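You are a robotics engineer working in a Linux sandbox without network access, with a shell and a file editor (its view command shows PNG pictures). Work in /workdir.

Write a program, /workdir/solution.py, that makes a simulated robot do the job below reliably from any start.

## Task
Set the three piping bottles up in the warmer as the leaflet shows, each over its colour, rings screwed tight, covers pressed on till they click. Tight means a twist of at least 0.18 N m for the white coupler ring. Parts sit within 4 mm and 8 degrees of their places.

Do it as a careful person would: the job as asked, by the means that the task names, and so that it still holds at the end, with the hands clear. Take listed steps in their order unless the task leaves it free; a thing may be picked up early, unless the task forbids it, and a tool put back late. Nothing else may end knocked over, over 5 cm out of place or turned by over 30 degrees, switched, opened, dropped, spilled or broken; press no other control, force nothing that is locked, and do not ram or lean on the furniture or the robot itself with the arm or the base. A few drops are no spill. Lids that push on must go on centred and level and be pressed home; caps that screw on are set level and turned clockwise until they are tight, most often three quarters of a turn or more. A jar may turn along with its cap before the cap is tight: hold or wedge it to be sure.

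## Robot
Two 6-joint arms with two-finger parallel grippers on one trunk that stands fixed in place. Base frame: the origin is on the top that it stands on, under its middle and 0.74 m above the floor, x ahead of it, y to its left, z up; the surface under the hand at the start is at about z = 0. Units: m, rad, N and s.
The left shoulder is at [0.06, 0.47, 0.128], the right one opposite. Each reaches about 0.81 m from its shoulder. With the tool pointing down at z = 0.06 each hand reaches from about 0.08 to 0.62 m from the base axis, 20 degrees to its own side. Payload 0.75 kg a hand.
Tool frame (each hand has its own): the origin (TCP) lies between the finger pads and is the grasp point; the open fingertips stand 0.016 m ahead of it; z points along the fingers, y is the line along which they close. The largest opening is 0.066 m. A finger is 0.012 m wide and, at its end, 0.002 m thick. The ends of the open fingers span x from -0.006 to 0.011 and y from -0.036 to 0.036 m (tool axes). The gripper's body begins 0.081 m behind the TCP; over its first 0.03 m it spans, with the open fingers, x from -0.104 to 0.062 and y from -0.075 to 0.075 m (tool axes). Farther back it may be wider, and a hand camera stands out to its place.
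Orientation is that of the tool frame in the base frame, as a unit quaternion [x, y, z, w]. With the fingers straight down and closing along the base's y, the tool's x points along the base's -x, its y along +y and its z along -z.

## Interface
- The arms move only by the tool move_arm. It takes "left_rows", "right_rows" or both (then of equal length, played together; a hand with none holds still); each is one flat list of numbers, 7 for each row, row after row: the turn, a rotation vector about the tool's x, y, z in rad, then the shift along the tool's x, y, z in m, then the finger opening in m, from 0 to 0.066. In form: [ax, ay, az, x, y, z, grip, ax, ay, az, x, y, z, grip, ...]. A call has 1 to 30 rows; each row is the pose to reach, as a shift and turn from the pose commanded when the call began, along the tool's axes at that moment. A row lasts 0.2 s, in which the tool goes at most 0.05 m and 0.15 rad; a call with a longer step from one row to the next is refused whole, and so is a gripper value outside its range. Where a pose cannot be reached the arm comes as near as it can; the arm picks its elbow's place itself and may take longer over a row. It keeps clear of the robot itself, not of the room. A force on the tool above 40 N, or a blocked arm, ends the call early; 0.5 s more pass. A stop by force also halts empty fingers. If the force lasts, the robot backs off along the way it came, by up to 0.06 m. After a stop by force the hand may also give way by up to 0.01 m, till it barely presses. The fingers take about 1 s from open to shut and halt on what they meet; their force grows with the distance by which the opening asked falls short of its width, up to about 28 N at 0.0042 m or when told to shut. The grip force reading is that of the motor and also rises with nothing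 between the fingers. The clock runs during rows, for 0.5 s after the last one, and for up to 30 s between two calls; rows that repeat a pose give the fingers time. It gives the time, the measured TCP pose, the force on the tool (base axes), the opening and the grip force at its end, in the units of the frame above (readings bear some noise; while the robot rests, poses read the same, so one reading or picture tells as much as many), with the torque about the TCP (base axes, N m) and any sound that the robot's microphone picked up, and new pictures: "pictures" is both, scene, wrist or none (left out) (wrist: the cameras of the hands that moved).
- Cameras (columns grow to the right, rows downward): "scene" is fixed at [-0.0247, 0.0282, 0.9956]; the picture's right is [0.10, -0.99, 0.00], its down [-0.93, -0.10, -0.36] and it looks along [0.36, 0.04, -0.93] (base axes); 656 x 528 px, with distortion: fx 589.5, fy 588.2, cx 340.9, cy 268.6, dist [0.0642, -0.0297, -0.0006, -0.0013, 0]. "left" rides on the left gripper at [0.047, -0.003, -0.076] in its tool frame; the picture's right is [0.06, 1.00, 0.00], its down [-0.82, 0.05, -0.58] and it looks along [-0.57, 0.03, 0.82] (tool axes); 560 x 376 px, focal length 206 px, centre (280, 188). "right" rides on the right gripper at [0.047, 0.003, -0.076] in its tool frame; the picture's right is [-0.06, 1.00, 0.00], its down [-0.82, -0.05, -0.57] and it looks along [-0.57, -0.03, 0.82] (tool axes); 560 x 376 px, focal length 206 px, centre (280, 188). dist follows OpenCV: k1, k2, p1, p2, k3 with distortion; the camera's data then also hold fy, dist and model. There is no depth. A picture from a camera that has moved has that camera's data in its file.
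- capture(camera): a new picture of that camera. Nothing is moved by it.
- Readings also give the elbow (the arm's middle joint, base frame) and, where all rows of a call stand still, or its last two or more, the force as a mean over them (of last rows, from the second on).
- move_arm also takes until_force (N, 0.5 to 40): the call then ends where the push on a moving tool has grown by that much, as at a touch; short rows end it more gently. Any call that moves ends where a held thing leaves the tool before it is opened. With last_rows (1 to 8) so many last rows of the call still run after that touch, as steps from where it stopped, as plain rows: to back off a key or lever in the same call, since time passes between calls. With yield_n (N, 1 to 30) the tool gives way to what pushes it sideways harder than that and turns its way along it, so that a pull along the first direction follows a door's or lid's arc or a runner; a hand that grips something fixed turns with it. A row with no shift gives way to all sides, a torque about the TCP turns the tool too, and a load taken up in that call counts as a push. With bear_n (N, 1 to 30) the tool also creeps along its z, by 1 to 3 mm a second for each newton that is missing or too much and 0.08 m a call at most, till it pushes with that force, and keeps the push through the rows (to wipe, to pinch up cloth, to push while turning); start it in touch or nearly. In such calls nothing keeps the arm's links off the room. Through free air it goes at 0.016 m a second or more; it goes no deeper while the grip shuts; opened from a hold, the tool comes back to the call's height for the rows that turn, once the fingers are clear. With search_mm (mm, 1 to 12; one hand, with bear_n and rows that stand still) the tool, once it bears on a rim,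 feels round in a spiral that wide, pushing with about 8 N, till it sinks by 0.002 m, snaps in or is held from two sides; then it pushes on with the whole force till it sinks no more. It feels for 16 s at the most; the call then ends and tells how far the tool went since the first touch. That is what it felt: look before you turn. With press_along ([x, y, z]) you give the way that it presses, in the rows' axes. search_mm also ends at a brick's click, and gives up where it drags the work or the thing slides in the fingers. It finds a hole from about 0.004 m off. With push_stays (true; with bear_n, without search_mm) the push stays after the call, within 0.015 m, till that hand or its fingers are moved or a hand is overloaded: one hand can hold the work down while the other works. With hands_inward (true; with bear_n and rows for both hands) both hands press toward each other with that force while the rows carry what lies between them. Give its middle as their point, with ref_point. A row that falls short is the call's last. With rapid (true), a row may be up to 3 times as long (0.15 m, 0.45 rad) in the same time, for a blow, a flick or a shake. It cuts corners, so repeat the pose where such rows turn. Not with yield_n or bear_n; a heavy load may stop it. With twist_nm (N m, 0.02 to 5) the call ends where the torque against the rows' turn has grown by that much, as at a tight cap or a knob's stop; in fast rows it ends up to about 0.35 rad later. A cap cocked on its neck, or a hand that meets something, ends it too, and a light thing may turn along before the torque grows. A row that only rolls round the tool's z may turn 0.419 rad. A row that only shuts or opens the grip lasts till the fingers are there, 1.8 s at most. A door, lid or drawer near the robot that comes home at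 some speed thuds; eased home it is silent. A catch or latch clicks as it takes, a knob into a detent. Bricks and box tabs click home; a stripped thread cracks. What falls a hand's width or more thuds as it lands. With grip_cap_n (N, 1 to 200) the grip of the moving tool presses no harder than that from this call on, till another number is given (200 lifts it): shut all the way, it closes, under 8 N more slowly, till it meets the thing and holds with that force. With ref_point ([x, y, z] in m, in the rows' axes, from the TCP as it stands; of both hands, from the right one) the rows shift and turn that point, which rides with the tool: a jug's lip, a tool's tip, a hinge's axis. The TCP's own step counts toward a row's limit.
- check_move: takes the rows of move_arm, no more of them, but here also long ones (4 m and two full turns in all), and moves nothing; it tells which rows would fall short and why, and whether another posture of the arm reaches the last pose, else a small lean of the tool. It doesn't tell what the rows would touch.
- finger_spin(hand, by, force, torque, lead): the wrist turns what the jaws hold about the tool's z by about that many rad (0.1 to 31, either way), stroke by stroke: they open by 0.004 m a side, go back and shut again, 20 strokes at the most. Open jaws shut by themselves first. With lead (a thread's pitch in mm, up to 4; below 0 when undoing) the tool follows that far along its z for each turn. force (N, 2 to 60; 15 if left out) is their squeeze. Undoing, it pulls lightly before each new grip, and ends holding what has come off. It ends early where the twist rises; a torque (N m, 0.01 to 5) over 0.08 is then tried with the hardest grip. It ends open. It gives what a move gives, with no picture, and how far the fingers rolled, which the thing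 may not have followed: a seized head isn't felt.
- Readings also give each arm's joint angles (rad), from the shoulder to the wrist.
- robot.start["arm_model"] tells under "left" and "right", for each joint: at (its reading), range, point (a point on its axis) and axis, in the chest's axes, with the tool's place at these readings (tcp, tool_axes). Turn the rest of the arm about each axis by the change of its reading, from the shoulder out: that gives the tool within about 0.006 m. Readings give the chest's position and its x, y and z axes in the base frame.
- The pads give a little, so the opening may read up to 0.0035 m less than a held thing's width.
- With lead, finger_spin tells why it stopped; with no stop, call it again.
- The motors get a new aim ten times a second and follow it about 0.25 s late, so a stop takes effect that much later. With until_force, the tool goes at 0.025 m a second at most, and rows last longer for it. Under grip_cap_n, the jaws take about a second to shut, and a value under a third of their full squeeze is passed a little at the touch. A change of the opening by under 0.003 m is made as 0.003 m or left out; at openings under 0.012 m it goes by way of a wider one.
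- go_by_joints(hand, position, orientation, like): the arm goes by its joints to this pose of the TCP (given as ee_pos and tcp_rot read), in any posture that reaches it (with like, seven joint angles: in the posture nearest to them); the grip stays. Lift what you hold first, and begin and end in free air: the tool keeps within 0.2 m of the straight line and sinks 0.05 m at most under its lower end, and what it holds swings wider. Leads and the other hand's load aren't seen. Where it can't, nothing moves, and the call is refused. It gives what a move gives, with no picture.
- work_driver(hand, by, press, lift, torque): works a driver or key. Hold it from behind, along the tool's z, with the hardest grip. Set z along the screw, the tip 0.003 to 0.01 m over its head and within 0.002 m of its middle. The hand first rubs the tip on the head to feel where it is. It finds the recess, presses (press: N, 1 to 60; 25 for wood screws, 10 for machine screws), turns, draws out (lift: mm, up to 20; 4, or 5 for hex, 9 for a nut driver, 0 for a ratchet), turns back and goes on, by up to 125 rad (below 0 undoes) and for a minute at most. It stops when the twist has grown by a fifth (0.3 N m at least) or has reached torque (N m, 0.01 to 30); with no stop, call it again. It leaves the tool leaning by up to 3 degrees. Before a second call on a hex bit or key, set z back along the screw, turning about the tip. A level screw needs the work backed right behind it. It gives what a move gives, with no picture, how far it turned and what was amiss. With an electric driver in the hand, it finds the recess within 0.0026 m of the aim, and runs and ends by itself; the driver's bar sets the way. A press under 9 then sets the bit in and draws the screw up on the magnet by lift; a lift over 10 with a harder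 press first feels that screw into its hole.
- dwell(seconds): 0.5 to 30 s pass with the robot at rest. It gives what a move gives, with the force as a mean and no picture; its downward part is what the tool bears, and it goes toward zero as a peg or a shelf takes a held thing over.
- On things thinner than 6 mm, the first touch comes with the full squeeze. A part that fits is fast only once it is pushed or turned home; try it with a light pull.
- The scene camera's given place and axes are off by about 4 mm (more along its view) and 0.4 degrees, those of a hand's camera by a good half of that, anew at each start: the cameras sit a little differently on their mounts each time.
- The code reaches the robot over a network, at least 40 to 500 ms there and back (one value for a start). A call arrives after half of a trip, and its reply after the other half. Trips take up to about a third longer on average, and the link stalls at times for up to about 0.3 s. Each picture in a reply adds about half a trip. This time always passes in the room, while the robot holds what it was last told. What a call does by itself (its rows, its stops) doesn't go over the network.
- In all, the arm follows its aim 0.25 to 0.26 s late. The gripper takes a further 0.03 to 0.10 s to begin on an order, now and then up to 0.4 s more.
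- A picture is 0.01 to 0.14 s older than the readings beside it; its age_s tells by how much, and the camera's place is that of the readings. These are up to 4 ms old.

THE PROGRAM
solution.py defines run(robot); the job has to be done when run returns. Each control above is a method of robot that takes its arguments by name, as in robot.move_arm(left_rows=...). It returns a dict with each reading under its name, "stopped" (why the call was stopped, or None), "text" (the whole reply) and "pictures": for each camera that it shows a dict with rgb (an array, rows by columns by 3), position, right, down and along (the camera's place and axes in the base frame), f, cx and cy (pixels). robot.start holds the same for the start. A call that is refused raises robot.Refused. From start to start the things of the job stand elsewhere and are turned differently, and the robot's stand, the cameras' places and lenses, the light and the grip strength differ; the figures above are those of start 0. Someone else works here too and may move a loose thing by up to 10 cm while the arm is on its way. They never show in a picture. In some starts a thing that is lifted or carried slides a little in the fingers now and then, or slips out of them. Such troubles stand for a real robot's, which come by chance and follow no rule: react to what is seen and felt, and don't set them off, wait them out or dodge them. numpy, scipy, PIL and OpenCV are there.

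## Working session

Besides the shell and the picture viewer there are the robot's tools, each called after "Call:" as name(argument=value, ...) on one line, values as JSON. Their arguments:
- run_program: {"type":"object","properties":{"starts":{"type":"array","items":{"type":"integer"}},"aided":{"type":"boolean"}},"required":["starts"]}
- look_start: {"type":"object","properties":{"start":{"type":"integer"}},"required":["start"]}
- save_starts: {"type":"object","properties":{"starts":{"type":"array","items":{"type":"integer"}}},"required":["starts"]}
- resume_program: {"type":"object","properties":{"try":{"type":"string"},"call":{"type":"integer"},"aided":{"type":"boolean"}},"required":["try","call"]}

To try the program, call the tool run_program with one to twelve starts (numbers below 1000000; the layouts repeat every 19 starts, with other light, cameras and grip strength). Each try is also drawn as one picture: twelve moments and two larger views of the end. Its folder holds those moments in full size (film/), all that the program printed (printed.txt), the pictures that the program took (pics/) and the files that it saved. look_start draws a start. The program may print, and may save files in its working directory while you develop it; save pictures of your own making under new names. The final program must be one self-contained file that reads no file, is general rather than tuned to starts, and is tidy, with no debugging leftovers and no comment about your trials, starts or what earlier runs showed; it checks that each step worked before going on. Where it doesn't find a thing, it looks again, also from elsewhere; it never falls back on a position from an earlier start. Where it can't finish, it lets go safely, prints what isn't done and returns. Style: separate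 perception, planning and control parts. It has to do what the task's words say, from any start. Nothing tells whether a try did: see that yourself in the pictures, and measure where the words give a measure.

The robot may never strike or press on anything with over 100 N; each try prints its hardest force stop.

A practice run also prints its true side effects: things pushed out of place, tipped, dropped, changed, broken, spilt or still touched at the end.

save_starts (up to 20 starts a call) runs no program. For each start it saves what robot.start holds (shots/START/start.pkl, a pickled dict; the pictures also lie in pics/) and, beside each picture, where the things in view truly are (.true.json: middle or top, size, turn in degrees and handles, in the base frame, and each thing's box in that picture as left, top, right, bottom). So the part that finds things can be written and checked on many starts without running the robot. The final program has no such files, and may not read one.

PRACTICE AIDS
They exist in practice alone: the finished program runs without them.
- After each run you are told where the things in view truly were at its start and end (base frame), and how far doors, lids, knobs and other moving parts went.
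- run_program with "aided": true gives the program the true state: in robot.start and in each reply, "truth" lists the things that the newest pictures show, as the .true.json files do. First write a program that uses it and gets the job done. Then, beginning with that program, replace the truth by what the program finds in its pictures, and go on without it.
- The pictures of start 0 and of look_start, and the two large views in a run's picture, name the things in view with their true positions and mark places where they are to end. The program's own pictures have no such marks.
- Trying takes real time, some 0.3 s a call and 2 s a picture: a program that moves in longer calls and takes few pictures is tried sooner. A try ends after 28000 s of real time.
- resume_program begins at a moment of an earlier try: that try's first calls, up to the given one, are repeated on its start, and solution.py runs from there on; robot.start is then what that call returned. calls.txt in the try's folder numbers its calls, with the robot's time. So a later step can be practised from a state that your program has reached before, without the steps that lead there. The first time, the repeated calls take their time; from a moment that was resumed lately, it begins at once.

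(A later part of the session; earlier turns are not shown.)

View /workdir/viz/m.png

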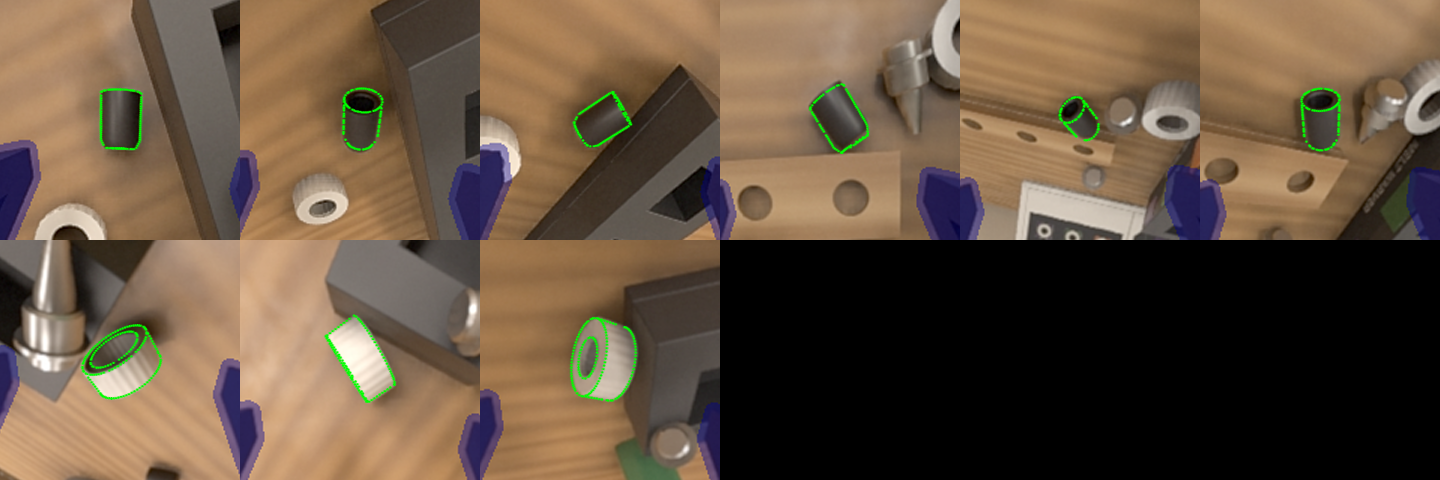

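Call:
run_program(starts=[114,115,116,117,118,119,120,121], aided=true)

```text
start 114: the program ran to its end; ended at 1527 s after 560 calls; force stops 0; side effects: none; picture: runs/023_start114/film.png
truly, at the start (base frame, m): melt warmer middle [0.434, 0.107, 0.023], turned -104.0 degrees; orange piping bottle middle [0.215, 0.224, 0.046], turned -149.0 degrees; steel piping tip middle [0.234, 0.095, 0.021], turned 19.0 degrees; green piping bottle middle [0.316, 0.331, 0.046], turned -113.0 degrees; steel piping tip middle [0.332, 0.15, 0.021], turned 105.0 degrees; purple piping bottle middle [0.421, 0.425, 0.046], turned 165.0 degrees; steel piping tip middle [0.439, -0.136, 0.021], turned 95.0 degrees; white coupler ring middle [0.314, 0.018, 0.008], turned -108.0 degrees; black tip cover middle [0.142, 0.153, 0.01], turned -17.0 degrees; white coupler ring middle [0.388, -0.27, 0.008], turned 155.0 degrees; black tip cover middle [0.268, -0.194, 0.01], turned -66.0 degrees; white coupler ring middle [0.128, -0.001, 0.008], turned -109.0 degrees; black tip cover middle [0.083, -0.109, 0.01], turned -78.0 degrees; nozzle block middle [0.36, -0.11, 0.007], turned -90.0 degrees; leaflet middle [0.637, 0.181, 0.133], turned -95.0 degrees
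truly, at the end (base frame, m): melt warmer middle [0.434, 0.107, 0.023], turned -104.0 degrees; orange piping bottle middle [0.452, 0.179, 0.06], turned 164.0 degrees; steel piping tip middle [0.452, 0.179, 0.119], turned -73.0 degrees; green piping bottle middle [0.434, 0.106, 0.06], turned -105.0 degrees; steel piping tip middle [0.434, 0.106, 0.119], turned 77.0 degrees; purple piping bottle middle [0.416, 0.033, 0.06], turned 76.0 degrees; steel piping tip middle [0.417, 0.033, 0.119], turned 109.0 degrees; white coupler ring middle [0.434, 0.106, 0.102], turned -105.0 degrees; black tip cover middle [0.452, 0.179, 0.132], turned 150.0 degrees; white coupler ring middle [0.416, 0.033, 0.102], turned 159.0 degrees; black tip cover middle [0.434, 0.106, 0.132], turned -105.0 degrees; white coupler ring middle [0.452, 0.179, 0.102], turned -122.0 degrees; black tip cover middle [0.417, 0.033, 0.132], turned -176.0 degrees
Setback: the left arm was stopped: FUMBLED: the held thing left the tool
Setback: the left arm was stopped: FUMBLED: the held thing left the tool
Setback: the warmer has left its place
Setback: the left arm was stopped: FUMBLED: the held thing left the tool
Setback: the ring does not go into its place
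Setback: the right arm was stopped: FUMBLED: the held thing left the tool
All three bottles are set up.

start 115: the program ran to its end; ended at 1042 s after 407 calls; force stops 18, the hardest at 59 N; side effects: pb bottle green is still touched; pb ring green is still touched; picture: runs/023_start115/film.png
truly, at the start (base frame, m): melt warmer middle [0.339, 0.139, 0.023], turned -137.0 degrees; orange piping bottle middle [0.287, 0.364, 0.046], turned 109.0 degrees; steel piping tip middle [0.328, -0.078, 0.021], turned 69.0 degrees; green piping bottle middle [0.527, 0.315, 0.046], turned 63.0 degrees; steel piping tip middle [0.184, 0.03, 0.021], turned 151.0 degrees; purple piping bottle middle [0.135, 0.161, 0.046], turned 125.0 degrees; steel piping tip middle [0.478, -0.234, 0.021], turned 107.0 degrees; white coupler ring middle [0.242, -0.043, 0.008], turned -56.0 degrees; black tip cover middle [0.147, -0.064, 0.01], turned -48.0 degrees; white coupler ring middle [0.283, -0.178, 0.008], turned 65.0 degrees; black tip cover middle [0.467, -0.156, 0.01], turned 162.0 degrees; white coupler ring middle [0.408, -0.344, 0.008], turned 168.0 degrees; black tip cover middle [0.275, -0.25, 0.01], turned -142.0 degrees; nozzle block middle [0.41, -0.16, 0.007], turned -90.0 degrees; leaflet middle [0.626, -0.005, 0.133], turned -93.0 degrees
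truly, at the end (base frame, m): melt warmer middle [0.339, 0.139, 0.023], turned -137.0 degrees; orange piping bottle middle [0.394, 0.19, 0.06], turned 130.0 degrees; steel piping tip middle [0.176, 0.003, 0.108], turned 24.0 degrees; green piping bottle middle [0.175, 0.015, 0.05], turned -106.0 degrees; steel piping tip middle [0.394, 0.191, 0.119], turned 164.0 degrees; purple piping bottle middle [0.285, 0.088, 0.06], turned 130.0 degrees; steel piping tip middle [0.285, 0.088, 0.119], turned -3.0 degrees; white coupler ring middle [0.394, 0.19, 0.102], turned -41.0 degrees; black tip cover middle [0.147, -0.064, 0.01], turned -48.0 degrees; white coupler ring middle [0.176, 0.006, 0.098], turned 48.0 degrees; black tip cover middle [0.467, -0.156, 0.01], turned 162.0 degrees; white coupler ring middle [0.285, 0.088, 0.102], turned -164.0 degrees; black tip cover middle [0.275, -0.25, 0.01], turned -142.0 degrees; nozzle block middle [0.41, -0.16, 0.007], turned -90.0 degrees; leaflet middle [0.626, -0.005, 0.133], turned -93.0 degrees
eft arm was stopped: stopped in row 5 (left hand): the force on the tool passed its limit at 42 N (the readings are from after the stop); the commanded pose is now the measured one
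Setback: the left arm was stopped: stopped in row 5 (left hand): the force on the tool passed its limit at 40 N (the readings are from after the stop); the commanded pose is now the measured one
Setback: the left arm was stopped: stopped in row 5 (left hand): the force on the tool passed its limit at 40 N (the readings are from after the stop); the commanded pose is now the measured one
Setback: the left arm was stopped: stopped in row 5 (left hand): the force on the tool passed its limit at 45 N (the readings are from after the stop); the commanded pose is now the measured one
Setback: the left arm was stopped: stopped in row 5 (left hand): the force on the tool passed its limit at 40 N (the readings are from after the stop); the commanded pose is now the measured one
Setback: the left arm was stopped: stopped in row 5 (left hand): the force on the tool passed its limit at 46 N (the readings are from after the stop); the commanded pose is now the measured one
Setback: the left arm was stopped: stopped in row 5 (left hand): the force on the tool passed its limit at 44 N (the readings are from after the stop); the commanded pose is now the measured one
Setback: the left arm was stopped: stopped in row 5 (left hand): the force on the tool passed its limit at 46 N (the readings are from after the stop); the commanded pose is now the measured one
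Setback: the left arm was stopped: stopped in row 5 (left hand): the force on the tool passed its limit at 45 N (the readings are from after the stop); the commanded pose is now the measured one
Setback: the left arm was stopped: stopped in row 5 (left hand): the force on the tool passed its limit at 48 N (the readings are from after the stop); the commanded pose is now the measured one
Setback: the left arm was stopped: stopped in row 5 (left hand): the force on the tool passed its limit at 46 N (the readings are from after the stop); the commanded pose is now the measured one
Setback: the left arm was stopped: stopped in row 5 (left hand): the force on the tool passed its limit at 46 N (the readings are from after the stop); the commanded pose is now the measured one
Not done: the cover at the orange place is not set; the ring at the green place is not set; the cover at the green place is not set; the cover at the purple place is not set

start 116: the program ran to its end; ended at 1163 s after 496 calls; force stops 0; side effects: none; picture: runs/023_start116/film.png
truly, at the start (base frame, m): melt warmer middle [0.234, 0.254, 0.023], turned 97.0 degrees; orange piping bottle middle [0.449, 0.151, 0.046], turned -159.0 degrees; steel piping tip middle [0.194, -0.422, 0.021], turned -116.0 degrees; green piping bottle middle [0.344, 0.16, 0.046], turned -164.0 degrees; steel piping tip middle [0.217, 0.063, 0.021], turned 43.0 degrees; purple piping bottle middle [0.075, 0.176, 0.046], turned 111.0 degrees; steel piping tip middle [0.201, -0.08, 0.021], turned -113.0 degrees; white coupler ring middle [0.493, -0.257, 0.008], turned -41.0 degrees; black tip cover middle [0.309, -0.002, 0.01], turned 58.0 degrees; white coupler ring middle [0.215, -0.245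, 0.008], turned -100.0 degrees; black tip cover middle [0.206, -0.359, 0.01], turned -46.0 degrees; white coupler ring middle [0.111, -0.078, 0.008], turned -97.0 degrees; black tip cover middle [0.142, 0.012, 0.01], turned -42.0 degrees; nozzle block middle [0.36, -0.21, 0.007], turned -90.0 degrees; leaflet middle [0.625, 0.136, 0.133], turned -83.0 degrees
truly, at the end (base frame, m): melt warmer middle [0.234, 0.254, 0.023], turned 97.0 degrees; orange piping bottle middle [0.243, 0.179, 0.06], turned -176.0 degrees; green piping bottle middle [0.235, 0.254, 0.06], turned -173.0 degrees; steel piping tip middle [0.235, 0.254, 0.119], turned 82.0 degrees; purple piping bottle middle [0.225, 0.328, 0.06], turned 94.0 degrees; white coupler ring middle [0.235, 0.254, 0.102], turned -86.0 degrees; black tip cover middle [0.235, 0.254, 0.132], turned 12.0 degrees; white coupler ring middle [0.243, 0.179, 0.102], turned 7.0 degrees; black tip cover middle [0.242, 0.18, 0.132], turned -107.0 degrees; white coupler ring middle [0.225, 0.328, 0.102], turned -95.0 degrees; black tip cover middle [0.225, 0.328, 0.132], turned 61.0 degrees
Setback: the warmer has left its place
Setback: the orange bottle has slipped out over its place
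Setback: the right arm was stopped: FUMBLED: the held thing left the tool
Setback: the right arm was stopped: FUMBLED: the held thing left the tool
Setback: the left arm was stopped: FUMBLED: the held thing left the tool
All three bottles are set up.

start 117: the program ran to its end; ended at 412 s after 158 calls; force stops 0; side effects: none; picture: runs/023_start117/film.png
truly, at the start (base frame, m): melt warmer middle [0.262, 0.115, 0.023], turned 162.0 degrees; orange piping bottle middle [0.358, 0.26, 0.046], turned 154.0 degrees; steel piping tip middle [0.288, -0.315, 0.021], turned -35.0 degrees; green piping bottle middle [0.342, -0.04, 0.046], turned -38.0 degrees; steel piping tip middle [0.516, -0.148, 0.021], turned -45.0 degrees; purple piping bottle middle [0.485, 0.087, 0.046], turned 91.0 degrees; steel piping tip middle [0.403, -0.081, 0.021], turned -6.0 degrees; white coupler ring middle [0.295, -0.246, 0.008], turned -116.0 degrees; black tip cover middle [0.222, -0.152, 0.01], turned -112.0 degrees; white coupler ring middle [0.219, -0.056, 0.008], turned -157.0 degrees; black tip cover middle [0.443, -0.01, 0.01], turned 172.0 degrees; white coupler ring middle [0.076, -0.079, 0.008], turned 68.0 degrees; black tip cover middle [0.32, -0.178, 0.01], turned 32.0 degrees; nozzle block middle [0.41, -0.21, 0.007], turned -90.0 degrees; leaflet middle [0.646, 0.14, 0.133], turned -98.0 degrees
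truly, at the end (base frame, m): melt warmer middle [0.262, 0.115, 0.023], turned 162.0 degrees; orange piping bottle middle [0.334, 0.092, 0.06], turned 162.0 degrees; steel piping tip middle [0.19, 0.137, 0.12], turned -67.0 degrees; green piping bottle middle [0.262, 0.115, 0.06], turned -18.0 degrees; steel piping tip middle [0.262, 0.115, 0.12], turned 16.0 degrees; purple piping bottle middle [0.191, 0.137, 0.06], turned 73.0 degrees; steel piping tip middle [0.436, -0.129, 0.009], turned 49.0 degrees; white coupler ring middle [0.295, -0.246, 0.008], turned -116.0 degrees; black tip cover middle [0.222, -0.152, 0.01], turned -112.0 degrees; white coupler ring middle [0.219, -0.056, 0.008], turned -157.0 degrees; black tip cover middle [0.443, -0.01, 0.01], turned 172.0 degrees; white coupler ring middle [0.076, -0.079, 0.008], turned 68.0 degrees; black tip cover middle [0.32, -0.178, 0.01], turned 32.0 degrees
Setback: the left arm was stopped: FUMBLED: the held thing left the tool
Setback: the left arm was stopped: FUMBLED: the held thing left the tool
Setback: no way was found to bring a tip to its place
Setback: no way was found to bring a tip to its place
Setback: no way was found to bring a tip to its place
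Setback: no way was found to bring a tip to its place
Setback: no way was found to bring a tip to its place
Setback: no way was found to bring a tip to its place
Setback: no way was found to bring a tip to its place
Setback: no way was found to bring a tip to its place
Setback: no way was found to bring a tip to its place
Setback: no way was found to bring a tip to its place
Setback: no way was found to bring a tip to its place
Setback: no way was found to bring a tip to its place
Setback: no way was found to bring a tip to its place
Setback: no way was found to bring a tip to its place
Setback: no way was found to bring a tip to its place
Setback: no way was found to bring a tip to its place
Not done: the tip at the orange place is not set; the ring at the orange place is not set; the cover at the orange place is not set; the ring at the green place is not set; the cover at the green place is not set; the ring at the purple place is not set; the cover at the purple place is not set

start 118: the program ran to its end; ended at 1051 s after 483 calls; force stops 10, the hardest at 60 N; side effects: back china mixing bowl was pushed out of place; picture: runs/023_start118/film.png
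truly, at the start (base frame, m): melt warmer middle [0.253, 0.228, 0.023], turned 178.0 degrees; orange piping bottle middle [0.506, 0.353, 0.046], turned -11.0 degrees; steel piping tip middle [0.235, 0.065, 0.021], turned -152.0 degrees; green piping bottle middle [0.263, 0.369, 0.046], turned 117.0 degrees; steel piping tip middle [0.31, 0.081, 0.021], turned 82.0 degrees; purple piping bottle middle [0.27, -0.016, 0.046], turned 44.0 degrees; steel piping tip middle [0.228, -0.145, 0.021], turned -150.0 degrees; white coupler ring middle [0.47, 0.112, 0.008], turned -61.0 degrees; black tip cover middle [0.47, -0.176, 0.01], turned -7.0 degrees; white coupler ring middle [0.37, -0.026, 0.008], turned 117.0 degrees; black tip cover middle [0.163, -0.276, 0.01], turned 100.0 degrees; white coupler ring middle [0.089, -0.04, 0.008], turned 17.0 degrees; black tip cover middle [0.173, 0.018, 0.01], turned 16.0 degrees; nozzle block middle [0.36, -0.16, 0.007], turned -90.0 degrees; stoneware mixing bowl middle [0.63, 0.65, 0.063], turned -90.0 degrees; leaflet middle [0.653, 0.176, 0.133], turned -90.0 degrees
truly, at the end (base frame, m): melt warmer middle [0.253, 0.228, 0.023], turned 178.0 degrees; orange piping bottle middle [0.222, 0.07, 0.046], turned -29.0 degrees; steel piping tip middle [0.222, 0.07, 0.106], turned 0.0 degrees; green piping bottle middle [0.253, 0.228, 0.06], turned 174.0 degrees; steel piping tip middle [0.253, 0.228, 0.119], turned 94.0 degrees; purple piping bottle middle [0.178, 0.231, 0.06], turned -6.0 degrees; steel piping tip middle [0.178, 0.231, 0.119], turned -137.0 degrees; white coupler ring middle [0.253, 0.228, 0.102], turned -46.0 degrees; black tip cover middle [0.47, -0.176, 0.01], turned -7.0 degrees; white coupler ring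 middle [0.178, 0.231, 0.102], turned 101.0 degrees; black tip cover middle [0.163, -0.276, 0.01], turned 100.0 degrees; white coupler ring middle [0.326, 0.224, 0.022], turned 11.0 degrees; black tip cover middle [0.173, 0.018, 0.01], turned 16.0 degrees
the held thing left the tool
Setback: the warmer has left its place
Setback: the left arm was stopped: FUMBLED: the held thing left the tool
Setback: the left arm was stopped: stopped in row 10 (left hand): the force on the tool passed its limit at 40 N (the readings are from after the stop); the commanded pose is now the measured one
Setback: the left arm was stopped: stopped in row 3 (left hand): the force on the tool passed its limit at 54 N (the readings are from after the stop); the commanded pose is now the measured one
Setback: the left arm was stopped: stopped in row 2 (left hand): the force on the tool passed its limit at 60 N (the readings are from after the stop); the commanded pose is now the measured one
Setback: the left arm was stopped: stopped in row 3 (left hand): the force on the tool passed its limit at 54 N (the readings are from after the stop); the commanded pose is now the measured one
Setback: the left arm was stopped: stopped in row 2 (left hand): the force on the tool passed its limit at 46 N (the readings are from after the stop); the commanded pose is now the measured one
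Setback: the left arm was stopped: stopped in row 2 (left hand): the force on the tool passed its limit at 54 N (the readings are from after the stop); the commanded pose is now the measured one
Setback: the left arm was stopped: stopped in row 2 (left hand): the force on the tool passed its limit at 55 N (the readings are from after the stop); the commanded pose is now the measured one
Setback: the left arm was stopped: stopped in row 3 (left hand): the force on the tool passed its limit at 57 N (the readings are from after the stop); the commanded pose is now the measured one
Setback: the fingers did not take the ring
Setback: a ring was not found
Setback: the left arm was stopped: stopped in row 13 (left hand): the arm was blocked (hand on something outside); the commanded pose is now the measured one
Setback: the left arm was stopped: stopped in row 12 (left hand): the force on the tool passed its limit at 40 N (the readings are from after the stop); the commanded pose is now the measured one
Setback: the left arm was stopped: stopped in row 12 (left hand): the force on the tool passed its limit at 46 N (the readings are from after the stop); the commanded pose is now the measured one
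Not done: the ring at the orange place is not set; the cover at the orange place is not set; the cover at the green place is not set; the cover at the purple place is not set

start 119: the program ran to its end; ended at 568 s after 195 calls; force stops 0; side effects: none; picture: runs/023_start119/film.png
truly, at the start (base frame, m): melt warmer middle [0.322, 0.076, 0.023], turned -74.0 degrees; orange piping bottle middle [0.196, 0.153, 0.046], turned -47.0 degrees; steel piping tip middle [0.084, -0.082, 0.021], turned 156.0 degrees; green piping bottle middle [0.436, -0.087, 0.046], turned 88.0 degrees; steel piping tip middle [0.297, -0.347, 0.021], turned 2.0 degrees; purple piping bottle middle [0.193, 0.264, 0.046], turned -153.0 degrees; steel piping tip middle [0.11, 0.04, 0.021], turned 0.0 degrees; white coupler ring middle [0.217, -0.285, 0.008], turned -97.0 degrees; black tip cover middle [0.082, 0.09, 0.01], turned 152.0 degrees; white coupler ring middle [0.296, -0.191, 0.008], turned -54.0 degrees; black tip cover middle [0.157, -0.143, 0.01], turned -116.0 degrees; white coupler ring middle [0.475, -0.297, 0.008], turned 15.0 degrees; black tip cover middle [0.129, -0.264, 0.01], turned -81.0 degrees; nozzle block middle [0.36, -0.21, 0.007], turned -90.0 degrees; leaflet middle [0.629, 0.189, 0.133], turned -90.0 degrees
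truly, at the end (base frame, m): melt warmer middle [0.322, 0.076, 0.023], turned -74.0 degrees; orange piping bottle middle [0.3, 0.148, 0.06], turned -74.0 degrees; steel piping tip middle [0.322, 0.077, 0.12], turned 65.0 degrees; green piping bottle middle [0.322, 0.076, 0.06], turned -164.0 degrees; steel piping tip middle [0.337, -0.298, 0.018], turned -11.0 degrees; purple piping bottle middle [0.342, 0.005, 0.06], turned -164.0 degrees; steel piping tip middle [0.3, 0.147, 0.12], turned -46.0 degrees; white coupler ring middle [0.217, -0.285, 0.008], turned -97.0 degrees; black tip cover middle [0.082, 0.09, 0.01], turned 152.0 degrees; white coupler ring middle [0.296, -0.191, 0.008], turned -54.0 degrees; black tip cover middle [0.157, -0.143, 0.01], turned -116.0 degrees; white coupler ring middle [0.475, -0.297, 0.008], turned 15.0 degrees; black tip cover middle [0.129, -0.264, 0.01], turned -81.0 degrees
Setback: the left arm was stopped: FUMBLED: the held thing left the tool
Setback: the right arm was stopped: FUMBLED: the held thing left the tool
Setback: the warmer has left its place
Setback: no way was found to bring a tip to its place
Setback: no way was found to bring a tip to its place
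Setback: no way was found to bring a tip to its place
Setback: no way was found to bring a tip to its place
Setback: no way was found to bring a tip to its place
Setback: no way was found to bring a tip to its place
Setback: no way was found to bring a tip to its place
Setback: no way was found to bring a tip to its place
Setback: no way was found to bring a tip to its place
Setback: no way was found to bring a tip to its place
Setback: no way was found to bring a tip to its place
Setback: no way was found to bring a tip to its place
Setback: no way was found to bring a tip to its place
Setback: no way was found to bring a tip to its place
Setback: no way was found to bring a tip to its place
Not done: the ring at the orange place is not set; the cover at the orange place is not set; the ring at the green place is not set; the cover at the green place is not set; the tip at the purple place is not set; the ring at the purple place is not set; the cover at the purple place is not set

start 120: the program ran to its end; ended at 1882 s after 744 calls; force stops 0; side effects: none; picture: runs/023_start120/film.png
truly, at the start (base frame, m): melt warmer middle [0.401, 0.149, 0.023], turned 173.0 degrees; orange piping bottle middle [0.259, 0.473, 0.046], turned 20.0 degrees; steel piping tip middle [0.252, -0.095, 0.021], turned 83.0 degrees; green piping bottle middle [0.234, 0.324, 0.046], turned 27.0 degrees; steel piping tip middle [0.22, 0.106, 0.021], turned 37.0 degrees; purple piping bottle middle [0.21, 0.188, 0.046], turned -37.0 degrees; steel piping tip middle [0.319, -0.367, 0.021], turned -129.0 degrees; white coupler ring middle [0.509, -0.141, 0.008], turned 65.0 degrees; black tip cover middle [0.219, 0.043, 0.01], turned 164.0 degrees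; white coupler ring middle [0.333, 0.018, 0.008], turned 121.0 degrees; black tip cover middle [0.334, -0.095, 0.01], turned -56.0 degrees; white coupler ring middle [0.17, -0.009, 0.008], turned -159.0 degrees; black tip cover middle [0.258, -0.289, 0.01], turned 36.0 degrees; nozzle block middle [0.41, -0.16, 0.007], turned -90.0 degrees; leaflet middle [0.713, 0.13, 0.133], turned -90.0 degrees
truly, at the end (base frame, m): melt warmer middle [0.401, 0.149, 0.023], turned 173.0 degrees; orange piping bottle middle [0.475, 0.138, 0.06], turned -8.0 degrees; green piping bottle middle [0.402, 0.148, 0.06], turned 81.0 degrees; steel piping tip middle [0.475, 0.138, 0.119], turned -26.0 degrees; purple piping bottle middle [0.328, 0.157, 0.06], turned -7.0 degrees; white coupler ring middle [0.328, 0.157, 0.102], turned -82.0 degrees; black tip cover middle [0.328, 0.157, 0.132], turned -133.0 degrees; white coupler ring middle [0.402, 0.148, 0.102], turned 124.0 degrees; black tip cover middle [0.401, 0.148, 0.132], turned -94.0 degrees; white coupler ring middle [0.475, 0.138, 0.102], turned -125.0 degrees; black tip cover middle [0.475, 0.138, 0.132], turned 93.0 degrees
Setback: the left arm was stopped: FUMBLED: the held thing left the tool
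Setback: the left arm was stopped: FUMBLED: the held thing left the tool
Setback: the tip is no longer where it was
Setback: the tip does not go into its place
Setback: the warmer has left its place
Setback: the tip does not go into its place
Setback: the tip does not go into its place
Setback: a tip was not found
Setback: a tip was not found
Setback: the right arm was stopped: FUMBLED: the held thing left the tool
Setback: the right arm was stopped: FUMBLED: the held thing left the tool
All three bottles are set up.

start 121: the program ran to its end; ended at 1270 s after 511 calls; force stops 0; side effects: none; picture: runs/023_start121/film.png
truly, at the start (base frame, m): melt warmer middle [0.263, 0.192, 0.023], turned -171.0 degrees; orange piping bottle middle [0.383, 0.373, 0.046], turned -164.0 degrees; steel piping tip middle [0.252, -0.168, 0.021], turned 46.0 degrees; green piping bottle middle [0.273, -0.013, 0.046], turned -136.0 degrees; steel piping tip middle [0.245, -0.221, 0.021], turned -59.0 degrees; purple piping bottle middle [0.139, 0.051, 0.046], turned -20.0 degrees; steel piping tip middle [0.308, -0.191, 0.021], turned -24.0 degrees; white coupler ring middle [0.569, -0.176, 0.008], turned -172.0 degrees; black tip cover middle [0.363, 0.029, 0.01], turned -39.0 degrees; white coupler ring middle [0.226, 0.076, 0.008], turned -102.0 degrees; black tip cover middle [0.224, -0.277, 0.01], turned -58.0 degrees; white coupler ring middle [0.176, -0.145, 0.008], turned 72.0 degrees; black tip cover middle [0.458, -0.275, 0.01], turned 112.0 degrees; nozzle block middle [0.41, -0.16, 0.007], turned -90.0 degrees; leaflet middle [0.566, 0.181, 0.133], turned -88.0 degrees
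truly, at the end (base frame, m): melt warmer middle [0.263, 0.191, 0.023], turned -171.0 degrees; orange piping bottle middle [0.337, 0.203, 0.06], turned 95.0 degrees; steel piping tip middle [0.263, 0.191, 0.119], turned -68.0 degrees; green piping bottle middle [0.263, 0.191, 0.06], turned -84.0 degrees; steel piping tip middle [0.338, 0.202, 0.119], turned 27.0 degrees; purple piping bottle middle [0.189, 0.18, 0.06], turned -83.0 degrees; steel piping tip middle [0.189, 0.181, 0.119], turned -24.0 degrees; white coupler ring middle [0.189, 0.18, 0.102], turned 153.0 degrees; black tip cover middle [0.459, 0.154, 0.01], turned 174.0 degrees; white coupler ring middle [0.337, 0.203, 0.102], turned -113.0 degrees; black tip cover middle [0.189, 0.181, 0.132], turned -115.0 degrees; white coupler ring middle [0.263, 0.191, 0.102], turned 55.0 degrees; black tip cover middle [0.263, 0.191, 0.132], turned -81.0 degrees
Setback: the left arm was stopped: FUMBLED: the held thing left the tool
Setback: the left arm was stopped: FUMBLED: the held thing left the tool
Setback: the warmer has left its place
Setback: the right arm was stopped: FUMBLED: the held thing left the tool
Setback: the cover has slipped out over its place
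Setback: no way was found to bring a cover to its place
Setback: no way was found to bring a cover to its place
Setback: no way was found to bring a cover to its place
Setback: no way was found to bring a cover to its place
Setback: no way was found to bring a cover to its place
Setback: no way was found to bring a cover to its place
Setback: no way was found to bring a cover to its place
Setback: no way was found to bring a cover to its place
Setback: no way was found to bring a cover to its place
Setback: no way was found to bring a cover to its place
Setback: no way was found to bring a cover to its place
Setback: no way was found to bring a cover to its place
Setback: no way was found to bring a cover to its place
Setback: no way was found to bring a cover to its place
Setback: no way was found to bring a cover to its place
Setback: no way was found to bring a cover to its place
Not done: the cover at the orange place is not set
```

```bash
cd /workdir && grep -n "DROP\|MISREM\|SETBACK\|suspects\|identified\|warmer off\|sightings" runs/023_start115/log.txt | cut -c1-170 | head -24; n=$(grep -n "DROP.*ring" runs/023_start115/log.txt | head -1 | cut -d: -f1); sed -n "$n,+75p" runs/023_start115/log.txt | grep -v "fit assembly\|fit stack" | cut -c1-190
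```

```text
34:   sightings [9, 9] corners [0.08, 0.1, 0.09, 0.11]
85:MISREMEMBER [-19.8  46.    0. ] 0.10845110931245827
88:SETBACK the warmer has left its place
96:   warmer off by 50.585561494046836 0.10963663201931516
155:DROP orange bottle
157:SETBACK the left arm was stopped: FUMBLED: the held thing left the tool
171:   suspects bottle (array([293., 360.,   0.]), 1.36)
175:   identified ('orange bottle', array([289.5, 367.6,  44. ]), np.float64(0.09996960125184878)) 0.83
329:DROP tip
331:SETBACK the right arm was stopped: FUMBLED: the held thing left the tool
346:   suspects tip (array([ 494., -238.,    0.]), 1.63) (array([332.,  89.,  46.]), 0.71) (array([247.,  94.,  46.]), 0.51) (array([284.,  44.,  46.]), 0.43) (array([ 83
350:   identified ('tip', array([ 487.5, -233.6,    8.6]), np.float64(106.56811601720455)) 0.65
689:DROP OVER SEAT ring
693:SETBACK the ring has slipped out over its place
736:SETBACK the left arm was stopped: stopped in row 5 (left hand): the force on the tool passed its limit at 44 N (the readings are from after the stop); the commanded p
744:SETBACK the left arm was stopped: stopped in row 5 (left hand): the force on the tool passed its limit at 48 N (the readings are from after the stop); the commanded p
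751:SETBACK the left arm cannot reach there
759:SETBACK the left arm was stopped: stopped in row 2 (left hand): the force on the tool passed its limit at 59 N (the readings are from after the stop); the commanded p
764:SETBACK the left arm was stopped: stopped in row 5 (left hand): the force on the tool passed its limit at 44 N (the readings are from after the stop); the commanded p
769:SETBACK the left arm was stopped: stopped in row 5 (left hand): the force on the tool passed its limit at 46 N (the readings are from after the stop); the commanded p
774:SETBACK the left arm was stopped: stopped in row 5 (left hand): the force on the tool passed its limit at 46 N (the readings are from after the stop); the commanded p
779:SETBACK the left arm was stopped: stopped in row 5 (left hand): the force on the tool passed its limit at 42 N (the readings are from after the stop); the commanded p
784:SETBACK the left arm was stopped: stopped in row 5 (left hand): the force on the tool passed its limit at 40 N (the readings are from after the stop); the commanded p
789:SETBACK the left arm was stopped: stopped in row 5 (left hand): the force on the tool passed its limit at 40 N (the readings are from after the stop); the commanded p
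DROP OVER SEAT ring
304 descend<lower<lower l t=865 [343.8 144.2 133.8] F [0.0, -0.4, 5.0] Tz 0.04 gap 0.0257 FUMBLED: the held thing left the tool  
305 grip<still_holds<put_in l t=866 [343.8 144.2 133.8] F [-1.0, -0.9, 3.9] Tz 0.02 gap 0.0257   
306 grip<still_holds<put_in l t=867 [343.8 144.2 133.8] F [-0.9, -0.2, 4.6] Tz -0.01 gap 0.0257   
SETBACK the ring has slipped out over its place
307 grip<clear_hands<recover l t=868 [343.8 144.2 133.8] F [-0.5, -0.2, 3.8] Tz 0.02 gap 0.0257   
308 grip<clear_hands<recover l t=870 [340.2 140.9 133.9] F [-2.2, 1.4, 2.1] Tz 0.01 gap 0.0413   
309 glide<rise<clear_hands l t=872 [340.6 144.1 182.3] F [-0.1, -0.3, -3.0] Tz 0.02 gap 0.0417   
310 go<approach<set_again l t=874 [348.1 140.4 173.1] F [-4.4, 5.0, -2.5] Tz 0.01 gap 0.0558   | tip [339 138 120] y84.0 t0
311 descend<set_again<advance l t=878 [348.8 142.9 151. ] F [0.2, -0.9, 3.0] Tz -0.03 gap 0.0558   | tip [339 138 120] y84.0 t0
312 descend<set_again<advance l t=881 [345.9 142.6 121.8] F [0.8, -0.2, 2.0] Tz -0.03 gap 0.0558   | tip [339 138 120] y84.0 t0
313 descend<set_again<advance l t=883 [348.1 142.8 118.8] F [-1.9, 1.8, 0.7] Tz 0.02 gap 0.0558   | tip [339 138 120] y84.0 t0
314 grip<pick_up<set_again l t=884 [347.7 143.3 118.8] F [-0.5, 1.3, -1.2] Tz 0.04 gap 0.0558   
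315 grip<pick_up<set_again l t=887 [348.  143.  118.8] F [0.6, -1.2, -0.4] Tz -0.03 gap 0.0355   
316 glide<rise<pick_up l t=889 [348.3 142.7 171.4] F [0.7, -0.8, -4.7] Tz 0.02 gap 0.0355   | tip [340 138 172] y84.0 t1
   fit held near 0.68 n=118 [ 2.5 -0.2 -0.2] [0.7 2.6 0. ]
317 go<approach<carry l t=892 [343.1 143.1 174.4] F [2.7, -2.7, -1.4] Tz 0.04 gap 0.0355   | tip [338 140 174] y7.0 t2
   fit held near 0.70 n=119 [0.  0.  0.1] [0.1 0.2 0. ]
318 descend<lower<lower l t=895 [344.3 142.1 165.2] F [0.5, -1.3, 1.1] Tz -0.01 gap 0.0355   | tip [340 138 165] y7.0 t3
   fit held near 0.70 n=119 [ 0.  0. -0.] [0.1 0.2 0. ]
   at 0.045 [ 0.3 -0.6  0.8] [ 0.1  0.5 -0. ]
319 descend<lower<lower l t=898 [345.4 142.6 150.4] F [-1.3, 1.1, 15.3] Tz -0.08 gap 0.0355   | tip [341 138 151] y7.0 t2
   fit held near 0.71 n=119 [-0.   0.  -0.1] [ 0.   0.2 -0. ]
   at 0.024 [ 1.4 -0.9  7.8] [-0.7 -0.4 -0. ]
320 descend<lower<lower l t=901 [345.7 140.  149.3] F [-0.7, 0.3, 28.4] Tz -0.07 gap 0.0359   | tip [341 136 151] y7.0 t1
   fit held near 0.64 n=118 [0.  0.1 1.3] [0.4 0.5 0. ]
   at 0.013 [ 1.3 -3.2 18. ] [-1.1 -0.8  0. ]
321 descend<lower<lower l t=904 [346.  142.1 139.6] F [-2.7, 3.3, 25.9] Tz -0.03 gap 0.0355   | ring [341 139 140] y33.0 t3
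   fit held near 0.35 n=117 [ 0.3 -1.6  0.9] [1. 0. 0.]
   fit held far 0.45 n=114 [ 0.3 -0.6  3.5] [2.3 0.6 0.1]
   at 0.013 [ 2.9 -1.3 13.4] [ 1.3 -0.4 -0. ]
322 descend<lower<lower l t=906 [347.3 142.7 140.1] F [-0.7, 0.6, 0.1] Tz 0.06 gap 0.0347 stopped in row 5 (left hand): the force on the tool passed its limit at 44 N (the readings are from 
323 grip<still_holds<put_in l t=908 [347. 143. 140.] F [-0.5, 0.1, -0.6] Tz 0.0 gap 0.0347  {'stops so far': '1, the hardest at 44 N'} 
324 grip<still_holds<put_in l t=909 [347.1 142.9 140.6] F [-0.5, 1.6, -0.5] Tz 0.02 gap 0.0343  {'stops so far': '1, the hardest at 44 N'} 
SETBACK the left arm was stopped: stopped in row 5 (left hand): the force on the tool passed its limit at 44 N (the readings are from after the stop); the commanded pose is now the measured 
325 grip<still_holds<clear_hands l t=910 [347.1 142.9 140.6] F [0.7, 0.1, -0.8] Tz 0.02 gap 0.0343  {'stops so far': '1, the hardest at 44 N'} 
326 grip<still_holds<clear_hands l t=911 [347.1 142.9 140.6] F [-1.1, 0.7, 0.2] Tz -0.01 gap 0.0343  {'stops so far': '1, the hardest at 44 N'} 
327 glide<rise<clear_hands l t=913 [346.5 144.6 192.3] F [1.3, -0.3, -4.5] Tz 0.01 gap 0.0343  {'stops so far': '1, the hardest at 44 N'} 
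328 go<approach<carry l t=916 [379.   -9.7  95.5] F [-6.3, 10.3, 19.5] Tz -0.06 gap 0.0343  {'stops so far': '1, the hardest at 44 N'} | ring [373 -12  95] y64.0 t1
   fit held near 0.16 n=111 [-0.1 -0.2  0.4] [ 0.  0. -0.]
   fit held far 0.47 n=109 [-0.1 -0.3  1.1] [7.5 4.4 0.3]
329 glide<put_on_table<recover l t=918 [379.8 -12.7  95.4] F [-3.7, 6.5, -2.6] Tz 0.01 gap 0.0343 stopped in row 5 (left hand): the force on the tool passed its limit at 48 N (the readings a
SETBACK the left arm was stopped: stopped in row 5 (left hand): the force on the tool passed its limit at 48 N (the readings are from after the stop); the commanded pose is now the measured 
330 grip<still_holds<clear_hands l t=920 [379.5 -12.4  94.2] F [-4.1, 5.8, -2.9] Tz 0.03 gap 0.0343  {'stops so far': '2, the hardest at 48 N'} 
331 grip<still_holds<clear_hands l t=921 [379.3 -13.1  94.9] F [-3.2, 5.7, -2.7] Tz 0.03 gap 0.0343  {'stops so far': '2, the hardest at 48 N'} 
332 glide<rise<clear_hands l t=923 [380.5 -12.4 163.2] F [-6.1, 9.2, -4.0] Tz -0.02 gap 0.0343  {'stops so far': '2, the hardest at 48 N'} 
333 go<approach<carry l t=926 [ 248.3 -109.1   97.7] F [1.7, 9.8, 21.3] Tz -0.01 gap 0.0343  {'stops so far': '2, the hardest at 48 N'} | ring [ 241 -111   95] y50.0 t1
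   fit held near 0.21 n=110 [ 0.5  0.2 -0.3] [0.  0.2 0. ]
   fit held far 0.45 n=109 [-0.3 -0.4  3.6] [-25.6  -8.1  -1.5]
SETBACK the left arm cannot reach there
334 grip<still_holds<clear_hands l t=928 [ 246.9 -110.7   97.4] F [2.7, 4.2, 17.3] Tz -0.03 gap 0.0343  {'stops so far': '2, the hardest at 48 N'} 
335 grip<still_holds<clear_hands l t=929 [ 246.5 -110.8   97.4] F [2.5, 4.7, 18.0] Tz -0.04 gap 0.0343  {'stops so far': '2, the hardest at 48 N'} 
336 glide<rise<clear_hands l t=931 [ 222.1 -116.5  139.6] F [-3.4, 10.3, -3.2] Tz 0.0 gap 0.0343  {'stops so far': '2, the hardest at 48 N'} 
337 go<approach<carry l t=933 [178.8  -2.6  95.7] F [3.6, -10.4, 26.6] Tz 0.13 gap 0.0339  {'stops so far': '2, the hardest at 48 N'} | ring [172  -1  95] y48.0 t2
   fit held near 0.49 n=109 [ 0.2  0.  -0.2] [-0.3  0.2  0. ]
   fit held far 0.67 n=109 [-0.8  2.7  3. ] [3.7 0.3 0.1]
338 glide<put_on_table<recover l t=936 [179.   -1.   96.7] F [-1.1, 5.7, -2.9] Tz 0.0 gap 0.0339 stopped in row 2 (left hand): the force on the tool passed its limit at 59 N (the readings ar
SETBACK the left arm was stopped: stopped in row 2 (left hand): the force on the tool passed its limit at 59 N (the readings are from after the stop); the commanded pose is now the measured 
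339 grip<still_holds<clear_hands l t=937 [179.   -1.   96.7] F [-2.2, 6.5, -2.1] Tz -0.02 gap 0.0339  {'stops so far': '3, the hardest at 59 N'} 
340 grip<still_holds<clear_hands l t=938 [179.1  -1.5  96.2] F [-1.8, 5.8, -2.9] Tz -0.01 gap 0.0339  {'stops so far': '3, the hardest at 59 N'} 
341 glide<rise<clear_hands l t=940 [179.9  -1.5 163.8] F [-1.8, 7.9, -4.0] Tz 0.02 gap 0.0339  {'stops so far': '3, the hardest at 59 N'} 
342 go<approach<carry l t=942 [182.3   1.6  96.3] F [-0.5, 2.5, 0.2] Tz 0.01 gap 0.0339 stopped in row 5 (left hand): the force on the tool passed its limit at 44 N (the readings are from af
SETBACK the left arm was stopped: stopped in row 5 (left hand): the force on the tool passed its limit at 44 N (the readings are from after the stop); the commanded pose is now the measured 
```

```bash
cd /workdir && cat > ev.sh <<'EOF'
#!/bin/bash
grep -n "DROP\|MISREM\|SETBACK\|suspects\|identified\|warmer off\|PLAN\|NOT IN\|GONE\|searching" runs/$1/log.txt | sed 's/array//g; s/np.float64//g; s/  */ /g; s/\([0-9]\.[0-9][0-9]\)[0-9]*/\1/g' | cut -c1-${2:-150} | awk '{k=$0; sub(/^[0-9]*:/,"",k); if(k!=p) print; p=k}'
EOF
cat > seg.sh <<'EOF'
#!/bin/bash
sed -n "$2,$3p" runs/$1/log.txt | grep -v "fit assembly\|fit stack\|grip<still" | sed 's/  */ /g; s/<advance//; s/descend<lower<//' | cut -c1-${4:-150}
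EOF
chmod +x ev.sh seg.sh; ./ev.sh 023_start114 | sed -n '/DROP ring/,/PLAN cover/p'; n=$(grep -n "does not go" runs/023_start114/log.txt | head -1 | cut -d: -f1); m=$(head -$n runs/023_start114/log.txt | grep -n PLAN | tail -1 | cut -d: -f1); ./seg.sh 023_start114 $m $((m+85))
```

```text
576:DROP ring
578:SETBACK the left arm was stopped: FUMBLED: the held thing left the tool
592: suspects ring (([364., 216., 0.]), 2.26) (([ 586., -639., 0.]), 0.27) (([532., -24., 0.]), 0.22) (([795., 468., 0.]), 0.22) (([-60., -96., 0.]), 
596: identified ('ring', ([362.1, 216.4, 19.7]), (90.34)) 0.87
597:PLAN ring [ 384.2 -273.5 7.3] right slot 2 cost 0.5 lean 24
715:PLAN ring [362.1 216.4 19.7] left slot 1 cost 1.6 lean -35
842:SETBACK the ring does not go into its place
860: suspects ring (([222., 75., 0.]), 0.77) (([ 374., -630., 0.]), 0.46) (([546., -32., 0.]), 0.26) (([795., 468., 0.]), 0.22) (([-60., -96., 0.]), 0
864: identified ('ring', ([224.7, 75. , 18.1]), (90.96)) 0.86
865:PLAN ring [224.7 75. 18.1] left slot 1 cost 1.7 lean -26
973:PLAN cover [ 264.5 -194.6 9.5] left slot 0 cost 1.2 lean 45
PLAN ring [362.1 216.4 19.7] left slot 1 cost 1.6 lean -35
327 go<approach<take l t=945 [352.1 213.7 85.3] F [0.2, -0.7, 3.0] Tz 0.13 gap 0.0558 | ring [362 218 19] y102.0 t90
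 fit recognised ring 0.98 n=0 [0.3 0.6 0.6] [ 0.1 -0.3 0.4]
 fit ring 0.87 n=119 [-0. 0. 0.2] [ 0.1 -0.6 -0. ]
 miss [-32.1 -1.6 45.4]
328 descend<close_in<take l t=947 [352.5 214.4 55.3] F [0.8, -0.4, 2.0] Tz 0.13 gap 0.0558 | ring [362 218 19] y102.0 t90
 fit ring 0.80 n=136 [ 0.5 -0.4 0.4] [ 0.1 -0.3 -0.3]
 miss [-14.3 -0.3 21. ]
329 descend<close_in<take l t=950 [351.7 214.9 31.2] F [1.0, -1.1, 1.8] Tz 0.11 gap 0.0558 | ring [362 218 19] y102.0 t90
 fit ring 0.84 n=149 [-0.4 0. -1.4] [ 0. -0.1 -0.2]
 miss [-0.5 0.3 1.9]
330 descend<close_in<take l t=952 [352.8 214.7 29.2] F [1.8, -1.0, 2.9] Tz 0.09 gap 0.0558 | ring [362 218 19] y102.0 t90
 fit ring 0.82 n=149 [ 0.3 -0. -0.6] [ 0. -0.1 0.3]
 miss [-0.2 -0. -0. ]
331 grip<pick_up<take l t=953 [352.5 214.3 29. ] F [0.3, 0.2, -0.5] Tz -0.06 gap 0.0558 
332 grip<pick_up<take l t=955 [353.3 214.6 29.6] F [0.0, 0.2, -0.2] Tz -0.04 gap 0.0357 
333 glide<rise<pick_up l t=956 [353.3 216.3 83.5] F [0.7, -0.3, -4.2] Tz -0.12 gap 0.0357 | ring [363 220 73] y102.0 t90
 fit held near 0.80 n=113 [ 0.7 0.2 -0.2] [ 0.1 -0.4 -0.4]
 hold vs plan [ 0.3 -0.1 0.5] [-0.1 0.5 0.1]
334 go<approach<carry l t=963 [427.6 106.7 171.9] F [0.0, -2.3, 2.5] Tz 0.2 gap 0.0357 | ring [436 106 160] y-92.0 t0
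 fit held near 0.79 n=112 [ 0.4 -0.1 -0.1] [-0. -0.2 0. ]
335 lower l t=966 [426.1 106.3 162.6] F [0.0, -0.4, 2.8] Tz 0.18 gap 0.0357 | ring [434 107 154] y-92.0 t0
 fit held near 0.79 n=114 [ 0.2 -0. 0. ] [ 0. -0.2 0. ]
 at 0.045 [0.9 0.8 0.2] [ 0.2 -0. 0. ]
336 lower l t=969 [426.7 105.6 143.5] F [0.1, -0.3, 2.4] Tz 0.14 gap 0.0357 | ring [433 106 132] y-92.0 t0
 fit held near 0.83 n=111 [ 0.1 -0. -0.1] [ 0.2 0.3 -0. ]
 fit held far 0.87 n=95 [ 1.2 -0.4 -1.1] [ 0.9 3.1 -0. ]
 at 0.024 [ 0.2 -0.5 -0.1] [ 0.3 0.3 -0. ]
337 lower l t=972 [425.6 105.1 131.4] F [0.0, -0.7, 2.7] Tz 0.0 gap 0.0357 | ring [433 105 122] y-92.0 t0
 fit held near 0.71 n=114 [-0.4 0.1 0.1] [ 0. -0.2 0. ]
 fit held far 0.87 n=93 [ 0.5 -0. -0.8] [ 0.6 2.8 -0. ]
 at 0.013 [-0. -1.2 -0.5] [0.3 2.9 0. ]
338 lower l t=975 [424.8 106.1 131.3] F [0.9, -0.9, 1.8] Tz -0.09 gap 0.0357 | ring [432 106 123] y-92.0 t3
 fit held near 0.87 n=94 [-0. -0.1 -0.2] [-0.1 0.2 -0. ]
 at 0.013 [-1.5 -0.7 -0. ] [0. 0.4 0. ]
339 lower l t=978 [427.3 105.9 122.1] F [-0.1, -0.2, 5.8] Tz 0.08 gap 0.0357 | tip [436 105 120] y76.0 t1
 fit held near 0.90 n=89 [ 0.3 -0. 0. ] [-0.1 -0. 0. ]
 at -0.0015 [ 2.6 -0.9 5.2] [-0.6 -0.9 0. ]
 MET A RIM
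340 glide<rise<insert l t=980 [426.4 106.7 132.2] F [-0.2, -0.6, -4.2] Tz -0.16 gap 0.0357 
341 lower l t=982 [425.7 107.4 141.5] F [0.3, 0.3, -4.4] Tz -0.19 gap 0.0357 | ring [433 107 132] y-92.0 t3
 fit held near 0.88 n=88 [ 0.4 -0.1 -0.1] [0.1 0.3 0. ]
 at 0.024 [ 1.5 0. -1.8] [ 0.1 0.2 -0. ]
342 lower l t=985 [424.3 107.1 133.8] F [1.0, -1.0, 2.1] Tz 0.14 gap 0.0357 | ring [432 107 125] y-92.0 t4
 fit held near 0.92 n=85 [ 0.2 -0. -0. ] [-0. -0. 0.]
 at 0.013 [0.6 0.3 1.9] [ 0. -0.3 -0. ]
343 lower l t=989 [424.3 103.8 124.1] F [-1.7, 0.9, 8.3] Tz -0.02 gap 0.0357 | ring [432 104 115] y-92.0 t4
 fit held near 0.89 n=82 [-0.2 0. -0.1] [ 0. 0.3 -0. ]
 at -0.0015 [ 0. -2.1 6.7] [-0.1 -0.4 -0. ]
 MET A RIM
344 glide<rise<insert l t=991 [424.4 104.4 134.7] F [0.5, -0.7, -4.7] Tz -0.11 gap 0.0357 
345 lower l t=993 [423.9 106.2 142.9] F [-0.2, 0.6, -3.9] Tz -0.17 gap 0.0357 | ring [432 105 134] y-92.0 t4
 fit held near 0.91 n=80 [ 0.2 -0.1 0. ] [ 0.1 0.1 -0. ]
 at 0.024 [ 1. -1.5 -0. ] [0. 0.2 0. ]
346 lower l t=996 [424. 107. 133.2] F [0.7, -1.0, 2.6] Tz 0.16 gap 0.0357 | ring [431 106 124] y-92.0 t4
 fit held near 0.92 n=86 [ 0.1 -0. 0.1] [-0.2 -0.3 -0. ]
 at 0.013 [ 0.6 -0.4 1.5] [-0.1 -0.6 0. ]
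347 lower l t=999 [424.7 106.6 123.6] F [0.6, 0.8, 7.2] Tz 0.08 gap 0.0357 | tip [435 105 120] y75.0 t1
 fit held near 0.91 n=86 [-0.3 0.1 -0. ] [-0.2 -0.1 -0. ]
 at -0.0015 [ 0.5 -0.9 6.2] [-0.4 -0.7 -0. ]
 MET A RIM
348 glide<rise<insert l t=1001 [423.5 106.4 135.2] F [-0.1, -0.1, -4.7] Tz -0.13 gap 0.0357 
```

```bash
cd /workdir && ./ev.sh 023_start120 | sed -n '/DROP tip/,/PLAN ring/p'
```

```text
226:DROP tip
228:SETBACK the left arm was stopped: FUMBLED: the held thing left the tool
242: suspects tip (([196., 151., 0.]), 1.57) (([368., 189., 46.]), 0.73) (([300., 196., 46.]), 0.53) (([363., 132., 46.]), 0.52) (([291., 141., 46.]),
246: identified ('tip', ([194.7, 157.6, 7.9]), (106.40)) 0.66
247:PLAN tip [255.4 -96. 20.6] left slot 1 cost 0.2 lean 12
249: searching; score was 0.03
250:SETBACK the tip is no longer where it was
260: suspects tip (([268., -28., 0.]), 2.62) (([-59., 413., 0.]), 0.54) (([298., 190., 46.]), 0.52) (([-66., 456., 0.]), 0.47) (([291., 135., 46.]), 0
264: identified ('tip', ([271.3, -27.5, 20.9]), (0.21)) 0.75
265:PLAN tip [271.3 -27.5 20.9] left slot 1 cost 0.0 lean -0
321:PLAN tip [ 322.6 -369.9 20.7] right slot 2 cost 1.3 lean 45
413:PLAN tip [194.7 157.6 7.9] left slot 0 cost 2.1 lean 41
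527:SETBACK the tip does not go into its place
548: suspects tip (([213., 112., 0.]), 2.16) (([373., 186., 46.]), 0.72) (([293., 129., 46.]), 0.55) (([441., 179., 46.]), 0.53) (([365., 119., 46.]),
552: identified ('tip', ([210.3, 112.1, 7.8]), (106.45)) 0.65
553:MISREMEMBER [29.9 5.2 0. ] 0.11
554:PLAN tip [210.3 112.1 7.8] left slot 0 cost 2.0 lean 41
556:SETBACK the warmer has left its place
566: warmer off by 30.07 0.11
567:PLAN tip [210.3 112.1 7.8] left slot 0 cost 2.7 lean 41
681:SETBACK the tip does not go into its place
700: suspects tip (([369., 188., 46.]), 0.79) (([213., 116., 0.]), 0.57) (([300., 195., 46.]), 0.54) (([366., 132., 46.]), 0.5) (([292., 142., 46.]), 
704: identified None 0.48
708: identified ('tip', ([209.4, 118.3, 8.1]), (106.48)) 0.63
709:PLAN tip [209.4 118.3 8.1] left slot 0 cost 2.0 lean 41
824:SETBACK the tip does not go into its place
841: suspects tip (([-66., 453., 0.]), 0.58) (([298., 190., 46.]), 0.52) (([293., 135., 46.]), 0.45) (([-54., 411., 0.]), 0.43) (([441., 177., 46.]), 
846: identified None 0.48
855:SETBACK a tip was not found
865: suspects tip (([-60., 416., 0.]), 0.66) (([366., 117., 46.]), 0.5) (([438., 180., 46.]), 0.41) (([434., 104., 46.]), 0.35) (([212., 118., 0.]), 0
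870: identified None 0.48
879:SETBACK a tip was not found
887: suspects tip (([498., 102., 46.]), 0.42) (([212., 119., 0.]), 0.38) (([516., 168., 46.]), 0.27) (([657., 564., 0.]), 0.25) (([-60., 413., 0.]), 0
891: identified None 0.48
895: identified ('tip', ([209.3, 120.4, 8.9]), (106.59)) 0.65
896:PLAN tip [209.3 120.4 8.9] left slot None cost 3.0 lean -5
919:PLAN tip [204. 117. 8.5] right slot 0 cost 2.0 lean 42
971:PLAN ring [337.9 15.9 5.9] left slot 1 cost 0.0 lean -0
```

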